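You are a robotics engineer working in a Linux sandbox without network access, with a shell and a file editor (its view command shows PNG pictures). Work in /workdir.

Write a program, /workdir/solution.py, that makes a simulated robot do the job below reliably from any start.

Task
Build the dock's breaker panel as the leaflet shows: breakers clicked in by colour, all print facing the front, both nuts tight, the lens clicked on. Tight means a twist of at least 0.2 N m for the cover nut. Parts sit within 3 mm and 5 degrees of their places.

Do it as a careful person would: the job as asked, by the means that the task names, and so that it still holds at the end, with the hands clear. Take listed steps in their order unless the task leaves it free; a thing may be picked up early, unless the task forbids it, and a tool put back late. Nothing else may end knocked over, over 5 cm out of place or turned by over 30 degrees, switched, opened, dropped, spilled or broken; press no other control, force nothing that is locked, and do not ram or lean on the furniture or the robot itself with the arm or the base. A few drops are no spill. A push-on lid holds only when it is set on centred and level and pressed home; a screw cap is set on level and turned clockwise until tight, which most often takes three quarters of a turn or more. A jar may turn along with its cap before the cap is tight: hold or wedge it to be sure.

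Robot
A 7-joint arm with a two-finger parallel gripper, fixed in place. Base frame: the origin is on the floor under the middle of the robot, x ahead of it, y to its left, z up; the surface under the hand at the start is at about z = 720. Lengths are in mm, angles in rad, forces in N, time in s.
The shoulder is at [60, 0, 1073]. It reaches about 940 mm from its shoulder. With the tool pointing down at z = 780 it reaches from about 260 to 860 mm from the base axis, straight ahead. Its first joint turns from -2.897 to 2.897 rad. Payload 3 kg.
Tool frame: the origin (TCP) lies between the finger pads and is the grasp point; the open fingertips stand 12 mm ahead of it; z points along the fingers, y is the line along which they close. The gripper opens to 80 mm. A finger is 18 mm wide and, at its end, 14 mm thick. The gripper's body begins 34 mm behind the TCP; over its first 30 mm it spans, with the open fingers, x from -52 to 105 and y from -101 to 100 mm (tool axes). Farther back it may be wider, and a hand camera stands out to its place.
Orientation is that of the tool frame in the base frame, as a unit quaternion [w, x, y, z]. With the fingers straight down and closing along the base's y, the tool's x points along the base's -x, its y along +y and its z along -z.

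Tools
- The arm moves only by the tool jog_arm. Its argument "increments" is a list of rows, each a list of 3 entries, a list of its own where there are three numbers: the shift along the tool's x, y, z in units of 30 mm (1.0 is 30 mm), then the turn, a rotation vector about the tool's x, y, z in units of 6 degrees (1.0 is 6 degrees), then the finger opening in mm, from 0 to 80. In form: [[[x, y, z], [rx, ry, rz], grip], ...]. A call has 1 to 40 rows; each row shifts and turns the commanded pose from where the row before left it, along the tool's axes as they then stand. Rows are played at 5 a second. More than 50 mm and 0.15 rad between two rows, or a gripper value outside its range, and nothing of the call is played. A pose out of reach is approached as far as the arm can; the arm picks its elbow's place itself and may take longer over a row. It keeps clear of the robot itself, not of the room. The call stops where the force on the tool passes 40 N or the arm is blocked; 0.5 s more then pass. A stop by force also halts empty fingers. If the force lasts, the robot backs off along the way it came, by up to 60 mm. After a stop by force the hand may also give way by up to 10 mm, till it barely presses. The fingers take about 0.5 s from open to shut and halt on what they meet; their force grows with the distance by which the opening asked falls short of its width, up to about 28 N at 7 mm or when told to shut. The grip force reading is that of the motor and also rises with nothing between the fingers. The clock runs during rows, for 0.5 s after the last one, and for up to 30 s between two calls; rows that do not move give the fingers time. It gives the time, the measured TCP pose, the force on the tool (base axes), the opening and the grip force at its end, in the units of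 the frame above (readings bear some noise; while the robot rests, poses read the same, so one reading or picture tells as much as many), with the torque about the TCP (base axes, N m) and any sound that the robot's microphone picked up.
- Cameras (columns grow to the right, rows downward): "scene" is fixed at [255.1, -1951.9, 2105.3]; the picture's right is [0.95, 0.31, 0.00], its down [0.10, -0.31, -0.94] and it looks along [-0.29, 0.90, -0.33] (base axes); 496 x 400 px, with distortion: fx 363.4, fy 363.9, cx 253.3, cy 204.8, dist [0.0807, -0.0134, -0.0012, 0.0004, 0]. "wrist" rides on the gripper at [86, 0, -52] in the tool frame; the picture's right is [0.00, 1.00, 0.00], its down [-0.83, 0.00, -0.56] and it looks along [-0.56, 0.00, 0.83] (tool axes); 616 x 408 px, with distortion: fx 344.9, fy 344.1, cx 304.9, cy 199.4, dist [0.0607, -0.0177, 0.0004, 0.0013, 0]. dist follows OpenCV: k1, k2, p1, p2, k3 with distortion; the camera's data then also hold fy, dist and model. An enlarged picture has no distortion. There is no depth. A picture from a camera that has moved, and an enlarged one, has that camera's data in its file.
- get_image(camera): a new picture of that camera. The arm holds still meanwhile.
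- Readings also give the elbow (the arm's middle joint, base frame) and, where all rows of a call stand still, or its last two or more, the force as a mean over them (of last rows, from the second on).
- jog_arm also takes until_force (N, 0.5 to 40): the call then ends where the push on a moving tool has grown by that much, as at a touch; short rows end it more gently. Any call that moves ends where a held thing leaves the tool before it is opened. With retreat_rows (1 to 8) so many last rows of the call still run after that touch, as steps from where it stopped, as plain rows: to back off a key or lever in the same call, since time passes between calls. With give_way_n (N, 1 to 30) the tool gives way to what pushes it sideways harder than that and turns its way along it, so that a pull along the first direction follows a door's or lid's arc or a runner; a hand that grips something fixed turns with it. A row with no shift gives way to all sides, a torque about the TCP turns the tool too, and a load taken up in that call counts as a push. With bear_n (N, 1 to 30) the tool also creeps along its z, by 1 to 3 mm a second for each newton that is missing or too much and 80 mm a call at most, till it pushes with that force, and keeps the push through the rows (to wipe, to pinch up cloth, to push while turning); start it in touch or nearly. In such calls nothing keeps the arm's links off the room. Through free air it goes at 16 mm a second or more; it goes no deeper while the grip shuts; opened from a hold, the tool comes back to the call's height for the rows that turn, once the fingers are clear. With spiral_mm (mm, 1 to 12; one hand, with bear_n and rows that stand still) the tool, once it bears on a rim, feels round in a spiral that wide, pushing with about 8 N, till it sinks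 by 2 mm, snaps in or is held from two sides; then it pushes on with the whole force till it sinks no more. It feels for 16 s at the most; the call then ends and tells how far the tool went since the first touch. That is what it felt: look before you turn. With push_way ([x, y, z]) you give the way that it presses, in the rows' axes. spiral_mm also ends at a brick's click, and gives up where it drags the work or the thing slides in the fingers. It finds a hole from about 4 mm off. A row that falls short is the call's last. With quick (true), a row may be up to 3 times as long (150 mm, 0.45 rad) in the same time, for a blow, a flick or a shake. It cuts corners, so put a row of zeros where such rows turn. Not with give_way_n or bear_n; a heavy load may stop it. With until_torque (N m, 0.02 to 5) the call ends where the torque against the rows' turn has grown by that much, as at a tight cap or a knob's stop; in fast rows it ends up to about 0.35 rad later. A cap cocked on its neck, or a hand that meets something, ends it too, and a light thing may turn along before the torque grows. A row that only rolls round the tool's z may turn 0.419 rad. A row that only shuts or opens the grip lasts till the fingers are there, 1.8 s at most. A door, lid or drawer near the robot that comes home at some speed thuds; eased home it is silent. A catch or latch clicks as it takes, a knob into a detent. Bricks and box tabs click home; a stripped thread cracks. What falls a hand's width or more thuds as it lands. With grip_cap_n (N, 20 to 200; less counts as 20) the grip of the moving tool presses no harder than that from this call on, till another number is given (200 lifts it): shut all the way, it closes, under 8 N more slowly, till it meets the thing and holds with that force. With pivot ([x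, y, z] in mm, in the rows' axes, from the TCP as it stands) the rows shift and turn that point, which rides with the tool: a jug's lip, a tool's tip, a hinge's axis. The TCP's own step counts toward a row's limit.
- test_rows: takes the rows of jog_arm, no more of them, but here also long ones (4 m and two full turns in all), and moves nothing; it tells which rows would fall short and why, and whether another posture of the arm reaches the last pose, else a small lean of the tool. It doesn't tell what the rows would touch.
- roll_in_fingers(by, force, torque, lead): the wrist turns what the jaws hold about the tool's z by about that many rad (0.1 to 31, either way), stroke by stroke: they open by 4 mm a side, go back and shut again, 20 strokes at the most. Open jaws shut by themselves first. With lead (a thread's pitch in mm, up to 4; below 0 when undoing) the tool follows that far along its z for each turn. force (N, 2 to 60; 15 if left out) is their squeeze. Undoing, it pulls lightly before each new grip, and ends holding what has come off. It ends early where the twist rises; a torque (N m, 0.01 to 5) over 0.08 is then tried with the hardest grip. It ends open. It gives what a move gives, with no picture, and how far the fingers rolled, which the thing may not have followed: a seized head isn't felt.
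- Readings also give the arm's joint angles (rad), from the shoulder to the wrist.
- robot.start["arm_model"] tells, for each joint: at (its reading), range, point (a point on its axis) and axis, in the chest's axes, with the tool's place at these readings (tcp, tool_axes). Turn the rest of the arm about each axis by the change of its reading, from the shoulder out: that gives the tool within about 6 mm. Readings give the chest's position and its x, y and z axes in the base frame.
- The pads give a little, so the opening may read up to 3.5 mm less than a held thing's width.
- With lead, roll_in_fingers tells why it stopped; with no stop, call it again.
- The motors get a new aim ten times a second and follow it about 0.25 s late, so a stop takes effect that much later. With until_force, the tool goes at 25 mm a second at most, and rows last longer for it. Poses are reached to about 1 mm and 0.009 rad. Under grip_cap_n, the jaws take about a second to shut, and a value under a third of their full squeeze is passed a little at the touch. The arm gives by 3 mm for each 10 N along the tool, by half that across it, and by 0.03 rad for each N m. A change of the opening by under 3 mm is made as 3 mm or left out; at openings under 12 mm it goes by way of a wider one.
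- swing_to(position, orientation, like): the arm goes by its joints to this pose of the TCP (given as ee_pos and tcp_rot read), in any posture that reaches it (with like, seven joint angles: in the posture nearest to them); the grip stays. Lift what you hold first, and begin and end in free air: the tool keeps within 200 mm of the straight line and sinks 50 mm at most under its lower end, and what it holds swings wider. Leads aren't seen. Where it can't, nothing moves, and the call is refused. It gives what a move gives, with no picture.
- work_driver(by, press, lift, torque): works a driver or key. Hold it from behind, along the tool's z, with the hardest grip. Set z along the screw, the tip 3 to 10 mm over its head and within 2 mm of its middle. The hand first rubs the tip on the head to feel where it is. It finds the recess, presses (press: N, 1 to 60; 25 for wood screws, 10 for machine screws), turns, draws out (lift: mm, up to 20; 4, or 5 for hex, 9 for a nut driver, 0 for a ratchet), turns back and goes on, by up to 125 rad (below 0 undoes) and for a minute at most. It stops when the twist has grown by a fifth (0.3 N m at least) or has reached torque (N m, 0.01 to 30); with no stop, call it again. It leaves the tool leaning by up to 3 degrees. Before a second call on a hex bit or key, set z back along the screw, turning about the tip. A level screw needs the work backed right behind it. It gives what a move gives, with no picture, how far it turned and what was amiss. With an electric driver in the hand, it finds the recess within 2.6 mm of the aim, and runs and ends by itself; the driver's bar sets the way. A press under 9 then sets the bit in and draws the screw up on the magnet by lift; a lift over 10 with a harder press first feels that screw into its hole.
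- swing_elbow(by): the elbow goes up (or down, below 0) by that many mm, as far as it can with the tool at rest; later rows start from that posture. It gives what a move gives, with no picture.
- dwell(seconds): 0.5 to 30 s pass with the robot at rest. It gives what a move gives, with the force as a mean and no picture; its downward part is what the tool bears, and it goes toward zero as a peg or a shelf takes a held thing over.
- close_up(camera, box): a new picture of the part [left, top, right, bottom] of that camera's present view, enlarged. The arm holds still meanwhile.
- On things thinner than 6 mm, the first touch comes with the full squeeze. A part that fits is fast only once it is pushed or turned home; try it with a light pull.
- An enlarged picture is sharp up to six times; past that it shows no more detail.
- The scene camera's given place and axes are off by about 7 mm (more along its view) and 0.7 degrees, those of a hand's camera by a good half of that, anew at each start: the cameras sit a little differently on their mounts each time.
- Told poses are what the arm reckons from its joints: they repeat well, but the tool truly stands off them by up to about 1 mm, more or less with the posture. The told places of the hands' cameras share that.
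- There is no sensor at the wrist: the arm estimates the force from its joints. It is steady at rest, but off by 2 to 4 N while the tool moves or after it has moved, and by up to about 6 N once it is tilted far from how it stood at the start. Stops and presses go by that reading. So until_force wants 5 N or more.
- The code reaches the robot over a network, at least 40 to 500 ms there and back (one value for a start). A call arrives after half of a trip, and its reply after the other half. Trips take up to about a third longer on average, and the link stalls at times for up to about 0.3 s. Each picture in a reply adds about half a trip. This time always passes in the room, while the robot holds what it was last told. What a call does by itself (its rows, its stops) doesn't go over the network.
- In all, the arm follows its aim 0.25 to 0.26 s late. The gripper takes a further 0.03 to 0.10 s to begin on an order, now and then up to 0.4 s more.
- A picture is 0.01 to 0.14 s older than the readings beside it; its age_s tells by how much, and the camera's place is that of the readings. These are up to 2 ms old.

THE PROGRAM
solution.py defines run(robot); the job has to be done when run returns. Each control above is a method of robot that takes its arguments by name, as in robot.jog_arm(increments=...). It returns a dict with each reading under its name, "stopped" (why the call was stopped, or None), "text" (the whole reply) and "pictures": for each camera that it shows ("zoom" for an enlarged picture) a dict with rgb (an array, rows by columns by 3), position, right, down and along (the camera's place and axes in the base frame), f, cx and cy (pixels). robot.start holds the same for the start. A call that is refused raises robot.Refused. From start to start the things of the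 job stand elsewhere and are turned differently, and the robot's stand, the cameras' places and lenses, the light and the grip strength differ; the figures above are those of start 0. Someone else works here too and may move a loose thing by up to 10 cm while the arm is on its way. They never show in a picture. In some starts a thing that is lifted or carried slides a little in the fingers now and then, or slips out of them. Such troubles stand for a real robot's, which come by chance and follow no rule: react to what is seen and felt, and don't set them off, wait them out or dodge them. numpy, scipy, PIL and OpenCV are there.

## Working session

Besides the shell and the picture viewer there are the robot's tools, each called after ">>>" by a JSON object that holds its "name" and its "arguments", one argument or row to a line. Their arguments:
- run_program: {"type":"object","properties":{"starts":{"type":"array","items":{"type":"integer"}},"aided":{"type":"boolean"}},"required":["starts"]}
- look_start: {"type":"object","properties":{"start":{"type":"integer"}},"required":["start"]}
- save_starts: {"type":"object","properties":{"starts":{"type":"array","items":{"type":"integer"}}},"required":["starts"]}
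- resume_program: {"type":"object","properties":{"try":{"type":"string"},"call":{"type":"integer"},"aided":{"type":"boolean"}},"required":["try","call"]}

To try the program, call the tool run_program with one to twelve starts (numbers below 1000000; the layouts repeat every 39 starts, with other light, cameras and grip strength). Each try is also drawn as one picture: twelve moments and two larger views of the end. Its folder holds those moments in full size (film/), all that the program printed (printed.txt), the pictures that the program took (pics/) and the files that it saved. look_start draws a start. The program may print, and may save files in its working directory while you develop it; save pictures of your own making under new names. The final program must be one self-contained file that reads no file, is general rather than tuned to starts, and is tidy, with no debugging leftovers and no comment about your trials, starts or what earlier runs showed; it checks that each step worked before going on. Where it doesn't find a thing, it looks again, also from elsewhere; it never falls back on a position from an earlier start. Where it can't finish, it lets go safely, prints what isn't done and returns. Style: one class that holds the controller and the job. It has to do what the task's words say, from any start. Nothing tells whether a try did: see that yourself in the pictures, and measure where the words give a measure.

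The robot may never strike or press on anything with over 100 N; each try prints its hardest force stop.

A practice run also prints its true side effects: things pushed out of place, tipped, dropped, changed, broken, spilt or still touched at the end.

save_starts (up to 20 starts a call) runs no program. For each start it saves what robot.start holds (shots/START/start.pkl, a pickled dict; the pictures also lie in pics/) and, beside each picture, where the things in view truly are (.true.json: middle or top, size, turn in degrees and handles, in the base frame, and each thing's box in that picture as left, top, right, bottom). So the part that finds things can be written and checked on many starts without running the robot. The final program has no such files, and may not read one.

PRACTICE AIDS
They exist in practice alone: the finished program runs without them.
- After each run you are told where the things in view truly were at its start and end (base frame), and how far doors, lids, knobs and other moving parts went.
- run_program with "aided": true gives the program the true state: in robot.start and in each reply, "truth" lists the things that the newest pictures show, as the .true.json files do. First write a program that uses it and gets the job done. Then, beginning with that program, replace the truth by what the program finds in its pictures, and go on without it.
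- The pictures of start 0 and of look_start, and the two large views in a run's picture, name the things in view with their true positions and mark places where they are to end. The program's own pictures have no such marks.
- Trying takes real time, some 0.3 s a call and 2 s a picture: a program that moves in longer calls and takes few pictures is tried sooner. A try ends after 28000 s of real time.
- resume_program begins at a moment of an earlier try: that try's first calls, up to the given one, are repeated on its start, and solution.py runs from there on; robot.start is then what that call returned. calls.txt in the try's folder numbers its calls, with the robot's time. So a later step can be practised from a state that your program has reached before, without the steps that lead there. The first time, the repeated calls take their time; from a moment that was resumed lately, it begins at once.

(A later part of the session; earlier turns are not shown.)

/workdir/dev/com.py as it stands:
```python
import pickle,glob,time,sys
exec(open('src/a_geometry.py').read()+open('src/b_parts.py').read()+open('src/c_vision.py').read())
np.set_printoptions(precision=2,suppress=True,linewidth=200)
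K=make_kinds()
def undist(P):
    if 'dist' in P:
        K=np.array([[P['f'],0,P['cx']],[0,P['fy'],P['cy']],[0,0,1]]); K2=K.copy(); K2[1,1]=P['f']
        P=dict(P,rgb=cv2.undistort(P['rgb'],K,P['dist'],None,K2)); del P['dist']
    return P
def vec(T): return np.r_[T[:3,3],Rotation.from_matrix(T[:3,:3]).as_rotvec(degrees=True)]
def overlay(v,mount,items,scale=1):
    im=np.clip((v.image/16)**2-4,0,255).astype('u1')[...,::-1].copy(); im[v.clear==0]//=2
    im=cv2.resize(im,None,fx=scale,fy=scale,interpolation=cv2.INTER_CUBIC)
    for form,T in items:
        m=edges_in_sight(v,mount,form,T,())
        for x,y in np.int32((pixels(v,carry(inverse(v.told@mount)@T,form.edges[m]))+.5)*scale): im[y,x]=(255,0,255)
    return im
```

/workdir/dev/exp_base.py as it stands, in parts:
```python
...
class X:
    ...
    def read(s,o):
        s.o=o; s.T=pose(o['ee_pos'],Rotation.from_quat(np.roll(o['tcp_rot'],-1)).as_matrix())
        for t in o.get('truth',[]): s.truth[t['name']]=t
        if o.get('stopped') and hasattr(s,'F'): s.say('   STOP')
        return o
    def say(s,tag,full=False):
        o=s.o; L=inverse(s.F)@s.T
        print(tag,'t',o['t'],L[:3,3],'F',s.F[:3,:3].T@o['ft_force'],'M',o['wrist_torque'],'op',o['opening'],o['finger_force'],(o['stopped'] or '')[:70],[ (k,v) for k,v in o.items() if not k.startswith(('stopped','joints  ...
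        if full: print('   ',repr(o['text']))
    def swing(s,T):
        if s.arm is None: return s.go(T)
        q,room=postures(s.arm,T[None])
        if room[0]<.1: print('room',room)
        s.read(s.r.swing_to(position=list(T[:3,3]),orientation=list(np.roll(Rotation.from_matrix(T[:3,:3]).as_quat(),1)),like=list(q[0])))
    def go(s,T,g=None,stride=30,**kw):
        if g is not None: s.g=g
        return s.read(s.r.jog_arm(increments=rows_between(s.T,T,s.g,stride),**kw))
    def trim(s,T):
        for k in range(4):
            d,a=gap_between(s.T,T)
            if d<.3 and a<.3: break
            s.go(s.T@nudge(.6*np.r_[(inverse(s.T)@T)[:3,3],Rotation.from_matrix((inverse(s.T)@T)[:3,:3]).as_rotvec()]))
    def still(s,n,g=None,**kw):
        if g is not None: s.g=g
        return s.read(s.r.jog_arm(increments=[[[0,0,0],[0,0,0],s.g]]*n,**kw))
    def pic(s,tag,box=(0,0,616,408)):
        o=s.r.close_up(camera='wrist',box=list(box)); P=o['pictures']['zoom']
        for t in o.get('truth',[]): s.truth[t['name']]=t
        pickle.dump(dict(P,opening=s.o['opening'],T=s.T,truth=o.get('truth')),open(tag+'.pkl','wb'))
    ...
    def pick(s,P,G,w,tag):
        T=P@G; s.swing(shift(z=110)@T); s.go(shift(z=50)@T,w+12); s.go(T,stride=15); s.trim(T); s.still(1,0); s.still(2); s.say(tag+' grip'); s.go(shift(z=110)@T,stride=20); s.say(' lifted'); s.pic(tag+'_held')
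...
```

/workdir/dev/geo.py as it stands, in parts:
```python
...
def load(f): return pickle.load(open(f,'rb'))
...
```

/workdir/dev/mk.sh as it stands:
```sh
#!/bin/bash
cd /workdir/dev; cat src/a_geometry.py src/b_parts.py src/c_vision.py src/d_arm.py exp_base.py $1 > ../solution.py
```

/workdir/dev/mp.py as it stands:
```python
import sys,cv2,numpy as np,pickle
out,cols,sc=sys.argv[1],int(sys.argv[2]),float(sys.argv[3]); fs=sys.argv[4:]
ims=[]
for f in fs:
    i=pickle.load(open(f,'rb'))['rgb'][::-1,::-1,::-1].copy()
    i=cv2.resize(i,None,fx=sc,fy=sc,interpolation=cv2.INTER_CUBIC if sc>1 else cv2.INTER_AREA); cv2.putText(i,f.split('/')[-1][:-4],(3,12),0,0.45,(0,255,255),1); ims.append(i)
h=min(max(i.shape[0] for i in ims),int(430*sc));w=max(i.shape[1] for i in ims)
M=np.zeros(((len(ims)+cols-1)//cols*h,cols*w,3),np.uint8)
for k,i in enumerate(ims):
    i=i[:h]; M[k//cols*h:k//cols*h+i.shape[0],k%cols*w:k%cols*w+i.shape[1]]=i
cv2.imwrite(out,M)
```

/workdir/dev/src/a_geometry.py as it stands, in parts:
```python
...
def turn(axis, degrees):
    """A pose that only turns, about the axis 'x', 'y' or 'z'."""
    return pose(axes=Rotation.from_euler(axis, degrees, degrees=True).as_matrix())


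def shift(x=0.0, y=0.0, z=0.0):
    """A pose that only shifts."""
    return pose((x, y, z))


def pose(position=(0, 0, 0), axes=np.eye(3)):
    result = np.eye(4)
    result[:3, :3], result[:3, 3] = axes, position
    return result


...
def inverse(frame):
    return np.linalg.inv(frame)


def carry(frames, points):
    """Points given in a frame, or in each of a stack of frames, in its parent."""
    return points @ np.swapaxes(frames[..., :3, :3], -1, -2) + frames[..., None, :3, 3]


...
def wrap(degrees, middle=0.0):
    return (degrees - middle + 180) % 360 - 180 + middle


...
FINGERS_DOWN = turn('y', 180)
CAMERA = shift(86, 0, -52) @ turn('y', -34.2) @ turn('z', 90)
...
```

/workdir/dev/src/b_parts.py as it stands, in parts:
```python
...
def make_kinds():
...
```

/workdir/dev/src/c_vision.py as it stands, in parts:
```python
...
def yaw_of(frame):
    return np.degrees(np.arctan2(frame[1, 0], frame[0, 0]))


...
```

View /tmp/m.png

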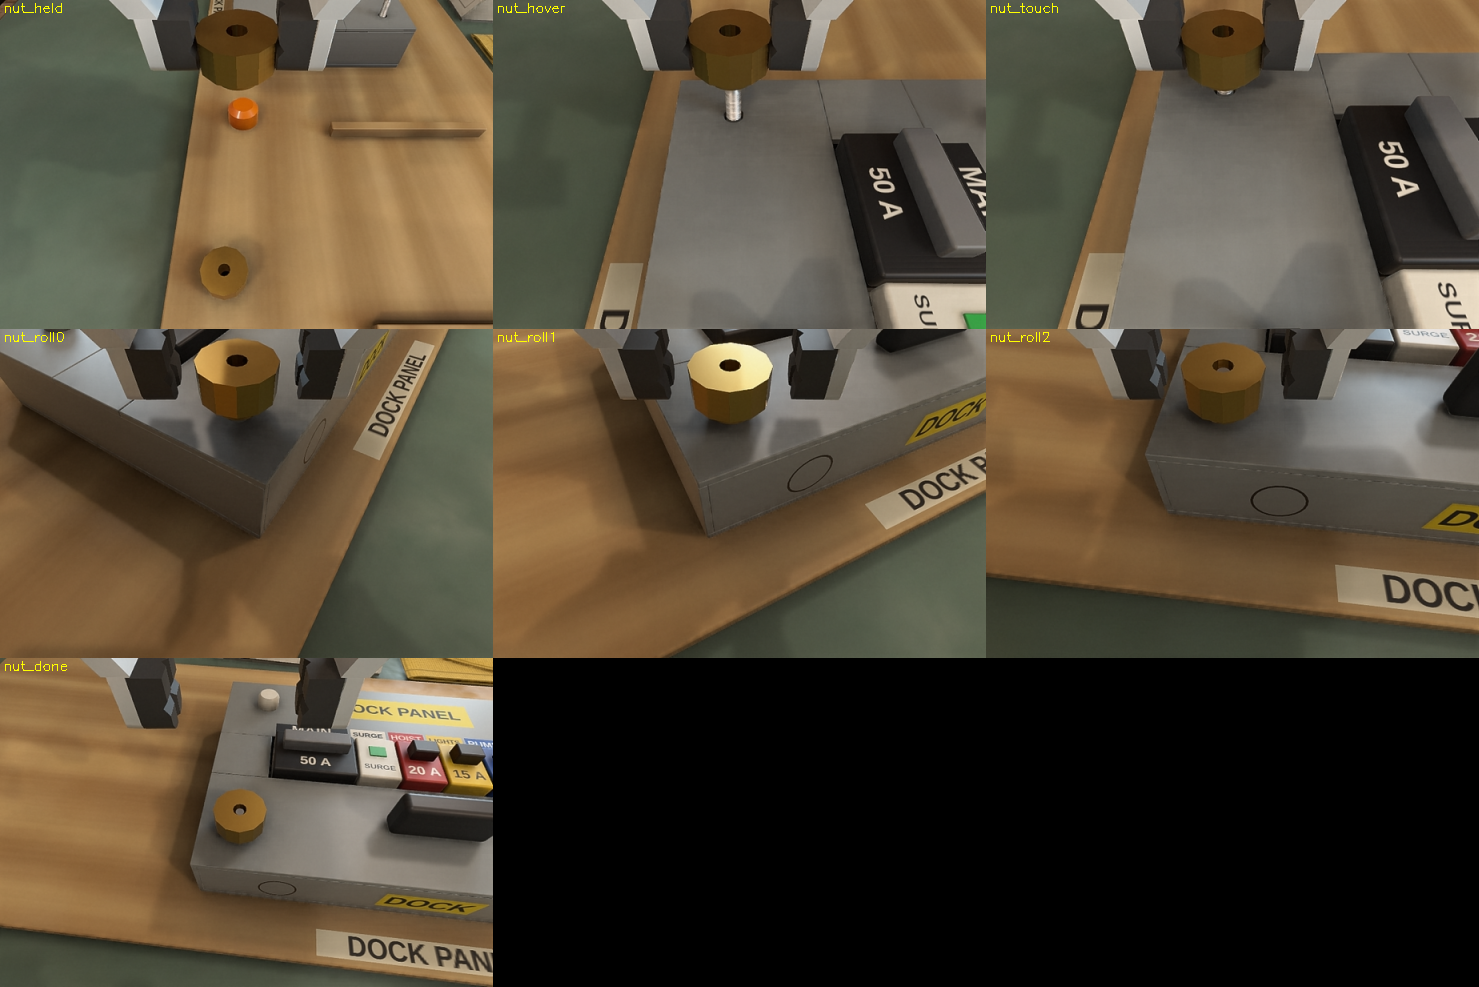

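```bash
cd /workdir/dev; cat > exp2.py <<'E'
def run(robot):
    x=X(robot); F=x.F=shift(615.7,-40.2,729)@turn('z',-90); K=make_kinds(); x.g=40
    for k in range(3):
        x.read(robot.roll_in_fingers(by=12,lead=1.0,torque=0.3)); x.say('roll',1); x.pic(f'nut_roll{k}')
        if x.o['fingers rolled']<11.9: break
    x.g=x.o['opening']
    x.still(1,0); x.still(3); x.say('shut')
    for k in range(8):
        x.read(robot.jog_arm(increments=[[[0,0,0],[0,0,.25],0]]+[[[0,0,0],[0,0,0],0]]*2)); x.say('turn %.1f'%yaw_of(x.T))
    x.still(1,40); x.say('open')
    x.go(shift(z=60)@x.T); x.pic('nut_done')
    G=shift(z=17)@turn('z',180)@FINGERS_DOWN
    P=shift(546,-235,729)@turn('z',-90)
    x.pick(P,G,24,'lens')
    T=F@shift(-95,52,39)@G
    x.swing(shift(z=110)@T); x.go(shift(z=20)@T,stride=10); x.trim(shift(z=20)@T); x.say('hover'); x.pic('lens_hover')
    x.go(shift(z=-2)@T,stride=2,until_force=6); print('   above seat',x.T[2,3]-T[2,3]); x.pic('lens_touch')
    x.still(8,bear_n=12); x.say('bear'); print('   above seat',x.T[2,3]-T[2,3])
    x.still(8,bear_n=25); x.say('bear'); print('   above seat',x.T[2,3]-T[2,3]); x.pic('lens_in')
    x.still(1,40); x.say('open')
    x.go(shift(z=60)@x.T); x.pic('lens_done')
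E
./mk.sh exp2.py
```

```text
(no output)
```

>>> {"name": "resume_program", "arguments": {
  "try": "013_start28",
  "call": 292,
  "aided": true
}}

```text
start 28: the program ran to its end; ended at 625 s after 41 calls; force stops 0; side effects: none; picture: runs/014_start28/film.png
truly, at the start (base frame, mm): neutral bar middle [737.0, 323.0, 737.0], turned 121.0 degrees; ground bar middle [737.0, 144.0, 737.0], turned -4.0 degrees; panel cover middle [675.0, -320.0, 752.0], turned -90.0 degrees; double breaker middle [656.0, 284.0, 753.0], turned -7.0 degrees; surge module middle [547.0, 155.0, 750.0], turned -90.0 degrees; red breaker middle [547.0, 295.0, 753.0], turned -90.0 degrees; yellow breaker middle [640.0, 218.0, 753.0], turned -90.0 degrees; blue breaker middle [547.0, 225.0, 753.0], turned -90.0 degrees; green breaker middle [640.0, 155.0, 753.0], turned -90.0 degrees; cover nut middle [537.0, -361.0, 737.0], turned 0.0 degrees; cover nut middle [547.0, -320.0, 737.0], turned -90.0 degrees; lamp lens middle [546.0, -235.0, 737.0], turned 124.0 degrees; dock panel case middle [615.0, -40.0, 756.0], turned -90.0 degrees; dock panel parts board middle [645.0, -50.0, 729.0], turned -90.0 degrees; dock panel leaflet middle [916.0, 140.0, 853.0], turned -94.0 degrees
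truly, at the end (base frame, mm): panel cover middle [616.0, -40.0, 778.0], turned -90.0 degrees; double breaker middle [616.0, 23.0, 758.0], turned -90.0 degrees; surge module middle [616.0, -15.0, 755.0], turned -91.0 degrees; red breaker middle [616.0, -40.0, 758.0], turned -90.0 degrees; yellow breaker middle [616.0, -66.0, 758.0], turned -90.0 degrees; blue breaker middle [616.0, -91.0, 758.0], turned -90.0 degrees; green breaker middle [616.0, -116.0, 758.0], turned -90.0 degrees; cover nut middle [537.0, -361.0, 737.0], turned 0.0 degrees; cover nut middle [560.0, 63.0, 776.0], turned -107.0 degrees; lamp lens middle [668.0, 55.0, 777.0], turned 125.0 degrees; dock panel case middle [616.0, -40.0, 756.0], turned -90.0 degrees; dock panel parts board middle [646.0, -50.0, 729.0], turned -90.0 degrees; dock panel leaflet middle [916.0, 140.0, 853.0], turned -94.0 degrees; yellow t-shirt middle [928.0, -260.0, 726.0], its own corners (two of the hem, then the upper outer ends) [[804.0, -94.0, 722.0], [804.0, -426.0, 722.0], [907.0, -329.0, 725.0], [912.0, -191.0, 725.0]], the middle of its top edge [828.0, -260.0, 726.0], 52% lying open
0, 0.0, 0.0], [0.0, 1.0, 0.0], [0.0, 0.0, 1.0]]\nstops so far: 4, the hardest at 52 N\nfingers rolled: 2.164\nstrokes: 4\nstopped: the twist at the wrist rose to the torque asked for'
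shut t 575.7 [-102.8  -55.5   59.8] F [-0.1  0.  -0.8] M [0.1, -0.05, -0.01] op 24.2 33.3  [('mean force', [-0.58, 0.03, -0.63])]
turn 111.1 t 577.0 [-102.9  -55.5   59.8] F [-0.  -0.2 -0.8] M [0.08, -0.04, 0.18] op 24.2 32.8  [('mean force', [-0.38, -0.11, -0.75])]
turn 110.0 t 578.3 [-103.   -55.5   59.8] F [ 0.1  0.2 -1. ] M [0.01, -0.01, 0.33] op 24.2 32.8  [('mean force', [-0.95, 0.15, -0.84])]
turn 108.2 t 579.6 [-103.1  -55.6   59.8] F [-0.5 -1.3 -0.6] M [-0.02, -0.01, 0.3] op 24.2 33.7  [('mean force', [-0.43, 0.13, -0.95])]
turn 106.7 t 580.9 [-103.2  -55.6   59.8] F [-0.9 -2.2 -0.5] M [-0.1, -0.19, 0.31] op 24.5 33.1  [('mean force', [-1.09, 0.64, -0.76])]
turn 105.3 t 582.2 [-103.2  -55.6   59.8] F [-0.  -1.9  0.3] M [0.0, -0.08, 0.28] op 24.5 32.5  [('mean force', [-1.24, -0.24, -0.05])]
turn 103.5 t 583.5 [-103.2  -55.7   59.8] F [-0.7 -1.5  1.1] M [-0.06, 0.14, 0.19] op 24.7 33.0  [('mean force', [-0.64, 0.09, 0.02])]
turn 102.3 t 584.7 [-103.4  -55.6   59.8] F [-0.4 -1.8  1.2] M [-0.08, 0.08, 0.26] op 24.7 33.0  [('mean force', [-1.04, -0.12, 0.14])]
turn 100.7 t 586.0 [-103.5  -55.7   59.8] F [ 0.5 -1.5 -0.6] M [0.0, -0.36, 0.27] op 24.7 33.0  [('mean force', [-1.15, -0.58, -0.75])]
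open t 587.1 [-103.5  -55.5   59.9] F [ 1.  -1.5 -0.6] M [0.01, -0.24, -0.01] op 39.8 0.0  [('mean force', [-1.36, -0.81, -0.71])]
lens grip t 602.9 [195.  -69.5  17. ] F [-0.8  0.3 -1.5] M [-0.21, -0.07, -0.12] op 22.6 33.2  [('mean force', [0.28, 0.82, -1.53])]
 lifted t 604.8 [194.4 -70.4 127. ] F [ 0.2 -1.7 -2. ] M [-0.17, -0.27, -0.23] op 22.6 33.4  []
hover t 613.1 [-94.8  52.2  75.8] F [ 0.3 -0.4 -1.3] M [-0.13, 0.16, -0.16] op 22.6 32.9  []
   STOP t 616.4 [-95.3  51.8  57. ] F [-1.2  0.9  0.1] M [-0.11, 0.02, 0.16] op 22.6 33.3 stopped in row 11: the force on the tool changed by as much as was ask []
   above seat 1.0
bear t 619.0 [-95.2  52.7  56.6] F [-1.9 -1.6 12.8] M [-0.17, 0.05, 0.14] op 22.6 33.0  [('mean force', [-1.74, 1.51, 11.2])]
   above seat 0.6000000000000227
bear t 621.3 [-95.5  52.5  55.4] F [-0.1 -9.8 24. ] M [-0.06, 0.18, 0.11] op 22.6 33.3  [('mean force', [-9.26, 0.23, 23.65]), ('heard', 'snap')]
   above seat -0.6000000000000227
open t 623.5 [-95.5  52.5  55.4] F [-0.5  1.5 -0.8] M [0.0, -0.04, 0.09] op 39.6 0.0  [('mean force', [1.53, 0.51, -0.82])]
```

```bash
cd /workdir/runs/014_start28; head -c 3000 printed.txt; python ../../dev/mp.py /tmp/m.png 3 0.8 nut_done.pkl lens_held.pkl lens_hover.pkl lens_touch.pkl lens_in.pkl lens_done.pkl
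```

```text
   STOP t 573.1 [-102.8  -55.5   59.8] F [-0.1 -0.5 -0.8] M [0.05, -0.08, -0.08] op 38.4 0.0 the twist at the wrist rose to the torque asked for [('mean force', [-0.5, 0.14, -0.82]), ('fingers rolled', 2.164), ('strokes', 4)]
roll t 573.1 [-102.8  -55.5   59.8] F [-0.1 -0.5 -0.8] M [0.05, -0.08, -0.08] op 38.4 0.0 the twist at the wrist rose to the torque asked for [('mean force', [-0.5, 0.14, -0.82]), ('fingers rolled', 2.164), ('strokes', 4)]
    't: 573.1\nee_pos: [560.2, 62.6, 788.8]\ntcp_rot: [0.0, 0.556, 0.831, -0.01]\nft_force: [-0.5, 0.1, -0.8]\nmean force: [-0.5, 0.14, -0.82]\nwrist_torque: [0.05, -0.08, -0.08]\nopening: 38.4\nfinger_force: 0.0\njoint angles: [0.456, 0.449, -0.288, 2.346, 0.29, 0.394, 1.105]\nelbow: [256.9, 71.1, 1324.0]\nchest position: [0.2, 0.0, 1073.1]\nchest axes: [[1.0, 0.0, 0.0], [0.0, 1.0, 0.0], [0.0, 0.0, 1.0]]\nstops so far: 4, the hardest at 52 N\nfingers rolled: 2.164\nstrokes: 4\nstopped: the twist at the wrist rose to the torque asked for'
shut t 575.7 [-102.8  -55.5   59.8] F [-0.1  0.  -0.8] M [0.1, -0.05, -0.01] op 24.2 33.3  [('mean force', [-0.58, 0.03, -0.63])]
turn 111.1 t 577.0 [-102.9  -55.5   59.8] F [-0.  -0.2 -0.8] M [0.08, -0.04, 0.18] op 24.2 32.8  [('mean force', [-0.38, -0.11, -0.75])]
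turn 110.0 t 578.3 [-103.   -55.5   59.8] F [ 0.1  0.2 -1. ] M [0.01, -0.01, 0.33] op 24.2 32.8  [('mean force', [-0.95, 0.15, -0.84])]
turn 108.2 t 579.6 [-103.1  -55.6   59.8] F [-0.5 -1.3 -0.6] M [-0.02, -0.01, 0.3] op 24.2 33.7  [('mean force', [-0.43, 0.13, -0.95])]
turn 106.7 t 580.9 [-103.2  -55.6   59.8] F [-0.9 -2.2 -0.5] M [-0.1, -0.19, 0.31] op 24.5 33.1  [('mean force', [-1.09, 0.64, -0.76])]
turn 105.3 t 582.2 [-103.2  -55.6   59.8] F [-0.  -1.9  0.3] M [0.0, -0.08, 0.28] op 24.5 32.5  [('mean force', [-1.24, -0.24, -0.05])]
turn 103.5 t 583.5 [-103.2  -55.7   59.8] F [-0.7 -1.5  1.1] M [-0.06, 0.14, 0.19] op 24.7 33.0  [('mean force', [-0.64, 0.09, 0.02])]
turn 102.3 t 584.7 [-103.4  -55.6   59.8] F [-0.4 -1.8  1.2] M [-0.08, 0.08, 0.26] op 24.7 33.0  [('mean force', [-1.04, -0.12, 0.14])]
turn 100.7 t 586.0 [-103.5  -55.7   59.8] F [ 0.5 -1.5 -0.6] M [0.0, -0.36, 0.27] op 24.7 33.0  [('mean force', [-1.15, -0.58, -0.75])]
open t 587.1 [-103.5  -55.5   59.9] F [ 1.  -1.5 -0.6] M [0.01, -0.24, -0.01] op 39.8 0.0  [('mean force', [-1.36, -0.81, -0.71])]
lens grip t 602.9 [195.  -69.5  17. ] F [-0.8  0.3 -1.5] M [-0.21, -0.07, -0.12] op 22.6 33.2  [('mean force', [0.28, 0.82, -1.53])]
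 lifted t 604.8 [194.4 -70.4 127. ] F [ 0.2 -1.7 -2. ] M [-0.17, -0.27, -0.23] op 22.6 33.4  []
hover t 613.1 [-94.8  52.2  75.8] F [ 0.3 -0.4 -1.3] M [-0.13, 0.16, -0.16] op 22.6 32.9  []
   STOP t 616.4 [-95.3  51.8  57. ] F [-1.2  0.9  0.1] M [-0.11, 0.02, 0.16] op 22.6 33.3 stopped in row 11: the force on the tool changed by as much as was ask []
   above seat 1.0
bear t 619.0 [-95.2  52.7  56.6] F [-1.9 -1.6 12.8] M [-0.17, 0.05, 0.14] op 22.6 33.0  [('mean force', [-1.74, 1.51, 11.2])]
   above seat 0.60000000000
```

View /tmp/m.png

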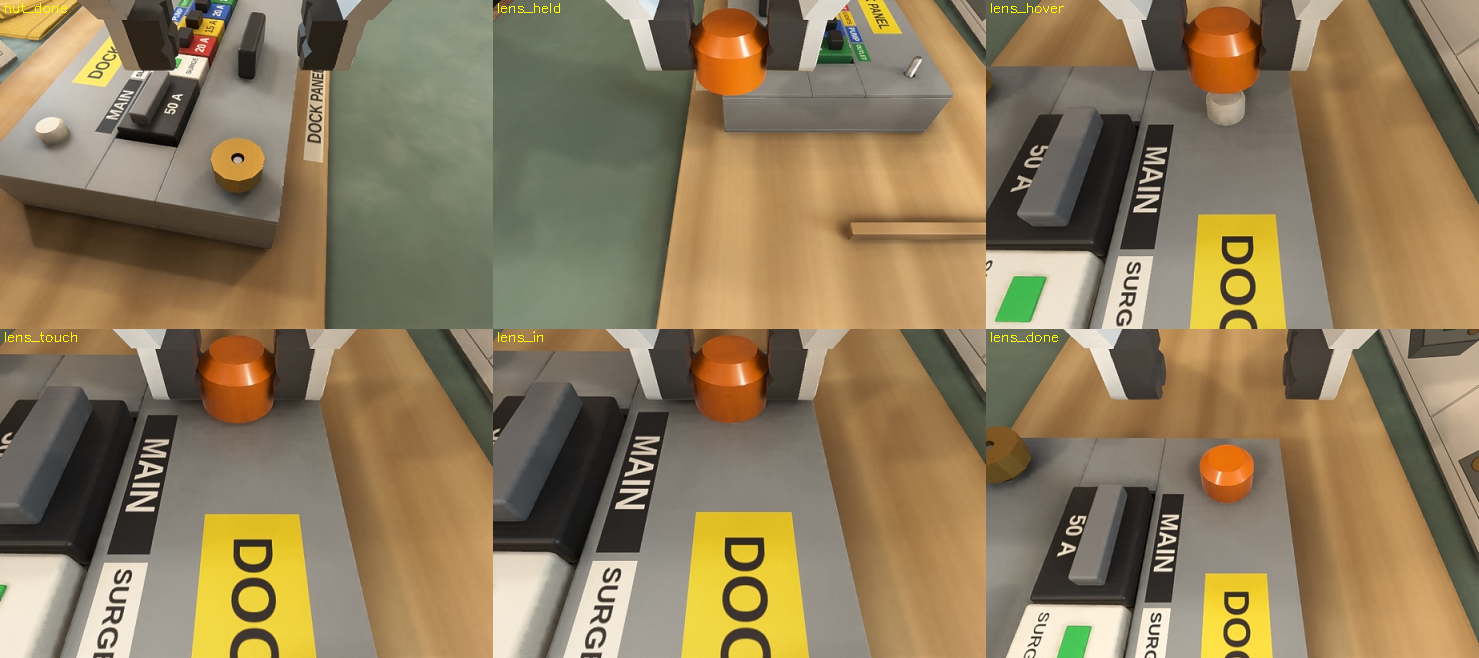

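```bash
cd /workdir/dev; cat > exp2.py <<'E'
def run(robot):
    x=X(robot); F=x.F=shift(615.7,-40.2,729)@turn('z',-90); K=make_kinds(); x.g=40
    def nut():
        o=robot.get_image(camera='wrist'); return [(t['yaw'],t['centre'][2]) for t in o['truth'] if t['name']=='cover nut' and t['centre'][2]>760]+[t['yaw'] for t in o['truth'] if 'case' in t['name']]
    def tw(d,g): x.read(robot.jog_arm(increments=[[[0,0,0],[0,0,d/6],g]]+[[[0,0,0],[0,0,0],g]]*2)); return x.o['wrist_torque'][2]
    print('free cw',[tw(1.5,38.4) for k in range(5)],'ccw',[tw(-1.5,38.4) for k in range(5)],nut())
    for tq in (.05,.1,.2,.3,.4,.5,.7):
        x.read(robot.roll_in_fingers(by=6,lead=1.0,torque=tq)); print(tq,x.o['fingers rolled'],x.o['strokes'],x.o['stopped'],x.o.get('heard'),nut())
    x.still(1,0); x.still(3); x.say('shut')
    for k in range(8): print(tw(-1.5,0),round(yaw_of(x.T),1),nut())
E
./mk.sh exp2.py; sed -i 's/        if o.get(.stopped.) and hasattr.*/        pass/' ../solution.py
```

```text
(no output)
```

>>> {"name": "resume_program", "arguments": {
  "try": "013_start28",
  "call": 292,
  "aided": true
}}

```text
start 28: the program ran to its end; ended at 772 s after 43 calls; force stops 0; side effects: db nut is still touched; picture: runs/015_start28/film.png
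truly, at the start (base frame, mm): neutral bar middle [737.0, 323.0, 737.0], turned 121.0 degrees; ground bar middle [737.0, 144.0, 737.0], turned -4.0 degrees; panel cover middle [675.0, -320.0, 752.0], turned -90.0 degrees; double breaker middle [656.0, 284.0, 753.0], turned -7.0 degrees; surge module middle [547.0, 155.0, 750.0], turned -90.0 degrees; red breaker middle [547.0, 295.0, 753.0], turned -90.0 degrees; yellow breaker middle [640.0, 218.0, 753.0], turned -90.0 degrees; blue breaker middle [547.0, 225.0, 753.0], turned -90.0 degrees; green breaker middle [640.0, 155.0, 753.0], turned -90.0 degrees; cover nut middle [537.0, -361.0, 737.0], turned 0.0 degrees; cover nut middle [547.0, -320.0, 737.0], turned -90.0 degrees; lamp lens middle [546.0, -235.0, 737.0], turned 124.0 degrees; dock panel case middle [615.0, -40.0, 756.0], turned -90.0 degrees; dock panel parts board middle [645.0, -50.0, 729.0], turned -90.0 degrees; dock panel leaflet middle [916.0, 140.0, 853.0], turned -94.0 degrees
truly, at the end (base frame, mm): panel cover middle [615.0, -40.0, 778.0], turned -90.0 degrees; double breaker middle [615.0, 23.0, 758.0], turned -90.0 degrees; surge module middle [615.0, -15.0, 754.0], turned -90.0 degrees; red breaker middle [615.0, -40.0, 758.0], turned -90.0 degrees; cover nut middle [537.0, -361.0, 737.0], turned 0.0 degrees; cover nut middle [559.0, 63.0, 776.0], turned -106.0 degrees; lamp lens middle [546.0, -235.0, 737.0], turned 124.0 degrees; dock panel case middle [615.0, -40.0, 756.0], turned -90.0 degrees; dock panel parts board middle [645.0, -50.0, 729.0], turned -90.0 degrees; dock panel leaflet middle [916.0, 140.0, 853.0], turned -94.0 degrees
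free cw [0.08, 0.0, -0.03, -0.05, -0.03] ccw [-0.01, -0.01, -0.06, -0.08, -0.11] [(6.0, 776.0), -90.0]
0.05 1.1 3 the twist at the wrist rose to the torque asked for None [(-57.0, 776.0), -90.0]
0.1 1.047 2 the twist at the wrist rose to the torque asked for None [(-98.0, 776.0), -90.0]
0.2 0.035 2 the twist at the wrist rose to the torque asked for None [(-100.0, 776.0), -90.0]
0.3 6.004 4 None None [(-101.0, 776.0), -90.0]
0.4 5.201 5 the twist at the wrist rose to the torque asked for None [(-105.0, 776.0), -90.0]
0.5 6.004 3 None None [(-105.0, 776.0), -90.0]
0.7 4.538 6 it turns too hard, or the strokes slip, at about 0.51 N m None [(-106.0, 776.0), -90.0]
shut t 758.9 [-102.9  -56.4   62.9] F [-0.4 -0.4 -0.7] M [-0.01, -0.26, -0.03] op 24.7 32.9  [('mean force', [-0.49, 0.37, -0.56])]
-0.28 169.3 [(-106.0, 776.0), -90.0]
-0.13 171.0 [(-106.0, 776.0), -90.0]
-0.08 172.3 [(-106.0, 776.0), -90.0]
-0.12 174.0 [(-106.0, 776.0), -90.0]
-0.06 175.4 [(-106.0, 776.0), -90.0]
0.05 177.0 [(-106.0, 776.0), -90.0]
0.01 178.2 [(-106.0, 776.0), -90.0]
-0.04 179.9 [(-106.0, 776.0), -90.0]
```

```bash
cd /workdir/dev; cat > t_leaf.py <<'E'
exec(open('com.py').read())
import json
for f in sorted(glob.glob('../runs/00[78]_*/data.pkl')):
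    d=pickle.load(open(f,'rb')); F=d['F']
    for t in d['truth']:
        if 'leaflet' in t['name'] or 'board' in t['name'] or 'case' in t['name'] or 'backup' in t['name'] or 'shirt' in t['name']:
            print(f[8:20],t['name'],carry(inverse(F),np.array([t['centre']]))[0],t['size'],round(wrap(t['yaw']-yaw_of(F))),t['tilt'],t.get('foot_top_z'))
E
python t_leaf.py | grep -v case | head -40
```

```text
007_start3/d dock panel parts board [10. 30.  0.] [800.0, 284.0, 19.0] 0 0 [720.0, 739.0]
007_start3/d dock panel leaflet [-177.  300.  124.] [420.0, 193.0, 265.0] 1 0 [720.0, 985.0]Traceback (most recent call last):
  File "/workdir/dev/t_leaf.py", line 7, in <module>
    print(f[8:20],t['name'],carry(inverse(F),np.array([t['centre']]))[0],t['size'],round(wrap(t['yaw']-yaw_of(F))),t['tilt'],t.get('foot_top_z'))
                                                                         ~^^^^^^^^
KeyError: 'size'
```

```bash
cd /workdir; python - <<'E'
import cv2,numpy as np,pickle
ims=[cv2.imread(f'runs/008_start{s}/pics/{k}') for s in (1,16) for k in ('000_scene.png',)]
import glob
a=[cv2.imread(f) for f in ['runs/012_start28/film/03_%s'%x for x in []]]
fs=sorted(glob.glob('runs/011_start28/film/*.png'))
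im=cv2.imread(fs[10]); print(im.shape)
im=cv2.resize(im[120:300,120:400],None,fx=3,fy=3,interpolation=cv2.INTER_CUBIC)
cv2.imwrite('/tmp/m.png',im)
E
```

```text
(400, 640, 3)
```

View /tmp/m.png

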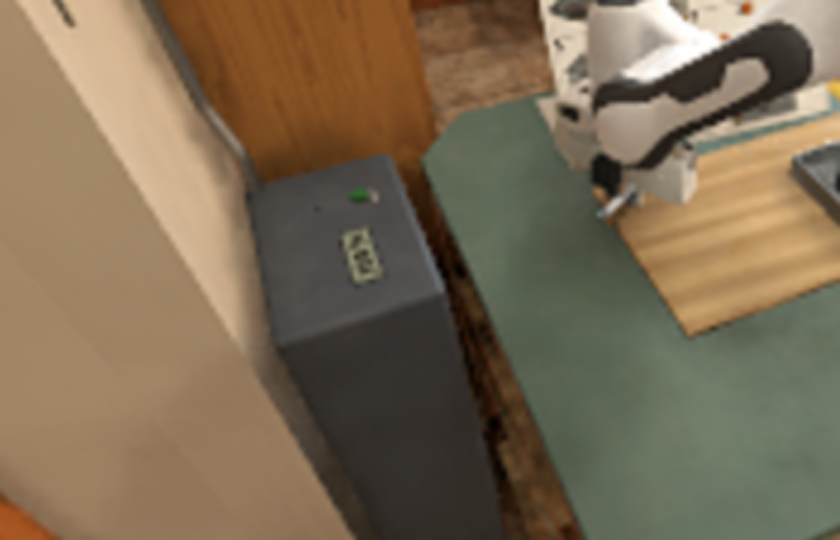

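```bash
cd /workdir/dev; cat > t_leaf.py <<'E'
exec(open('com.py').read())
import json
seen=set()
for f in sorted(glob.glob('../runs/00[78]_*/data.pkl')):
    d=pickle.load(open(f,'rb')); F=d['F']
    for t in d['truth']:
        if 'leaflet' in t['name'] or 'backup' in t['name']:
            print(f[8:20],t['name'],carry(inverse(F),np.array([t['centre']]))[0],t.get('size'),round(wrap(t.get('yaw',0)-yaw_of(F))),t.get('foot_top_z'))
for s in range(39):
    L=[t for f in glob.glob(f'../shots/{s}/**/*.true.json',recursive=True) for t in (lambda j:j if isinstance(j,list) else j.get('things',j.get('truth')))(json.load(open(f)))]
    c=[t for t in L if t['name']=='panel cover'][0]; F=pose((*c['centre'][:2],729),turn('z',c['yaw'])[:3,:3])@shift(-280,-60)
    for t in L:
        if t['name'] not in seen: seen.add(t['name'])
        if 'leaflet' in t['name'] or 'backup' in t['name']: print(s,t['name'],carry(inverse(F),np.array([t['centre']]))[0].round(),t.get('size'),round(wrap(t.get('yaw',0)-yaw_of(F))),t.get('foot_top_z'))
print(seen)
E
python t_leaf.py | head -50
```

```text
007_start3/d dock panel leaflet [-177.  300.  124.] [420.0, 193.0, 265.0] 1 [720.0, 985.0]
008_start1/d dock panel leaflet [-168.31  296.17  124.  ] [420.0, 193.0, 265.0] 3 [720.0, 985.0]
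008_start12/ dock panel leaflet [-189.52  301.83  124.  ] [420.0, 193.0, 265.0] 5 [720.0, 985.0]
008_start15/ dock panel leaflet [-183.86  299.    124.  ] [420.0, 193.0, 265.0] 1 [720.0, 985.0]
008_start16/ dock panel leaflet [-218.  301.  124.] [420.0, 193.0, 265.0] -2 [720.0, 985.0]
008_start22/ dock panel leaflet [-201.54  299.71  124.  ] [420.0, 193.0, 265.0] 0 [720.0, 985.0]
008_start29/ dock panel leaflet [-171.13  290.52  124.  ] [420.0, 193.0, 265.0] 1 [720.0, 985.0]
008_start32/ dock panel leaflet [-171.13  297.59  124.  ] [420.0, 193.0, 265.0] -4 [720.0, 985.0]
008_start34/ dock panel leaflet [-178.21  294.76  124.  ] [420.0, 193.0, 265.0] -2 [720.0, 985.0]
008_start38/ dock panel leaflet [-185.  301.  124.] [420.0, 193.0, 265.0] -3 [720.0, 985.0]
9 dock panel leaflet [-175.  296.  124.] [420.0, 193.0, 265.0] -2 [720.0, 985.0]
9 dock panel leaflet [-175.  296.  124.] [420.0, 193.0, 265.0] -2 [720.0, 985.0]
28 dock panel leaflet [-180.  301.  124.] [420.0, 193.0, 265.0] -4 [720.0, 985.0]
28 dock panel leaflet [-180.  301.  124.] [420.0, 193.0, 265.0] -4 [720.0, 985.0]
35 dock panel leaflet [-171.  302.  124.] [420.0, 193.0, 265.0] 0 [720.0, 985.0]
35 dock panel leaflet [-171.  302.  124.] [420.0, 193.0, 265.0] 0 [720.0, 985.0]
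{'red breaker', 'blue breaker', 'green breaker', 'double breaker', 'ground bar', 'lamp lens', 'dock panel parts board', 'panel cover', 'surge module', 'yellow breaker', 'dock panel case', 'dock panel leaflet', 'neutral bar', 'cover nut'}
```

```bash
cd /workdir/dev; cat > t_leaf2.py <<'E'
exec(open('com.py').read())
s=pickle.load(open('../shots/28/start.pkl','rb')); P=undist(s['pictures']['scene'])
im=cv2.resize(P['rgb'][...,::-1],None,fx=3,fy=3,interpolation=cv2.INTER_CUBIC).copy()
C=pose(P['position'],np.array([P[k] for k in('right','down','along')]).T)
L=shift(916,140,720)@turn('z',-94)
for run,col in((135,(0,0,255)),(193,(255,0,0))):
    q=carry(inverse(C)@L,np.array([[-210,-96.5,0],[210,-96.5,0],[210,-96.5+run,265],[-210,-96.5+run,265]]))
    cv2.polylines(im,[np.int32((q[:,:2]/q[:,2:]*P['f']+(P['cx']+.5,P['cy']+.5))*3)],True,col,1)
cv2.imwrite('/tmp/m.png',im[150:650,450:1100])
E
python t_leaf2.py
```

```text
(no output)
```

View /tmp/m.png

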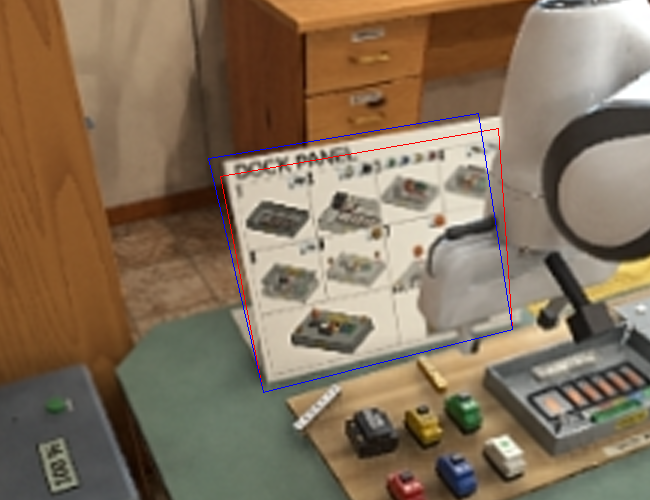

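```bash
cd /workdir/dev; cat > t_cam.py <<'E'
exec(open('com.py').read())
t=time.time(); make_kinds(); print(time.time()-t)
for s in range(0,39,4):
    st=pickle.load(open(f'../shots/{s}/start.pkl','rb')); P=st['pictures']['wrist']
    T=pose(st['ee_pos'],Rotation.from_quat(np.roll(st['tcp_rot'],-1)).as_matrix())
    C=pose(P['position'],Rotation.from_matrix(np.array([P[k] for k in('right','down','along')]).T).as_matrix())
    print(s,vec(inverse(CAMERA)@inverse(T)@C),P['rgb'].shape,P['f'],st['chest position'],st['opening'])
d=pickle.load(open('../runs/014_start28/lens_hover.pkl','rb')); print({k:v for k,v in d.items() if k not in('rgb','truth','T')},d['rgb'].shape)
E
python t_cam.py
```

```text
0.657630443572998
0 [ 0.   -0.71 -1.45 -0.02 -0.1   0.1 ] (408, 616, 3) 344.9 [0.0, -0.1, 1072.8] 80.0
4 [ 0.27 -0.6  -1.25  0.04 -0.    0.01] (408, 616, 3) 344.9 [0.0, -0.0, 1073.1] 80.0
8 [ 0.2  -0.52 -1.2   0.04 -0.04 -0.05] (408, 616, 3) 344.9 [-0.1, -0.1, 1073.1] 80.0
12 [ 0.1  -0.76 -1.37 -0.06  0.06 -0.04] (408, 616, 3) 344.9 [0.0, -0.0, 1073.0] 79.9
16 [ 0.   -0.54 -1.34 -0.04 -0.04  0.03] (408, 616, 3) 344.9 [-0.2, -0.1, 1073.0] 80.0
20 [ 0.4  -0.43 -1.14 -0.03 -0.    0.02] (408, 616, 3) 344.9 [0.0, 0.1, 1072.9] 80.0
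24 [ 0.35 -0.51 -1.37  0.01 -0.04 -0.04] (408, 616, 3) 344.9 [-0.1, 0.1, 1072.9] 79.9
28 [ 0.2  -0.85 -1.06 -0.16 -0.03 -0.06] (408, 616, 3) 344.9 [0.2, 0.0, 1073.1] 79.9
32 [-0.1  -0.29 -1.53 -0.02 -0.    0.04] (408, 616, 3) 344.9 [0.0, 0.0, 1073.0] 79.9
36 [ 0.17 -0.5  -1.39 -0.12  0.08  0.03] (408, 616, 3) 344.9 [0.0, -0.1, 1072.9] 79.9
{'position': array([667.7, -32.7, 857.3]), 'right': array([-1., -0., -0.]), 'down': array([-0.  ,  0.83,  0.56]), 'along': array([ 0.  ,  0.56, -0.83]), 'f': 352.8, 'cx': 305.9, 'cy': 200.9, 'age_s': 0.034, 'opening': 22.6} (411, 616, 3)
```

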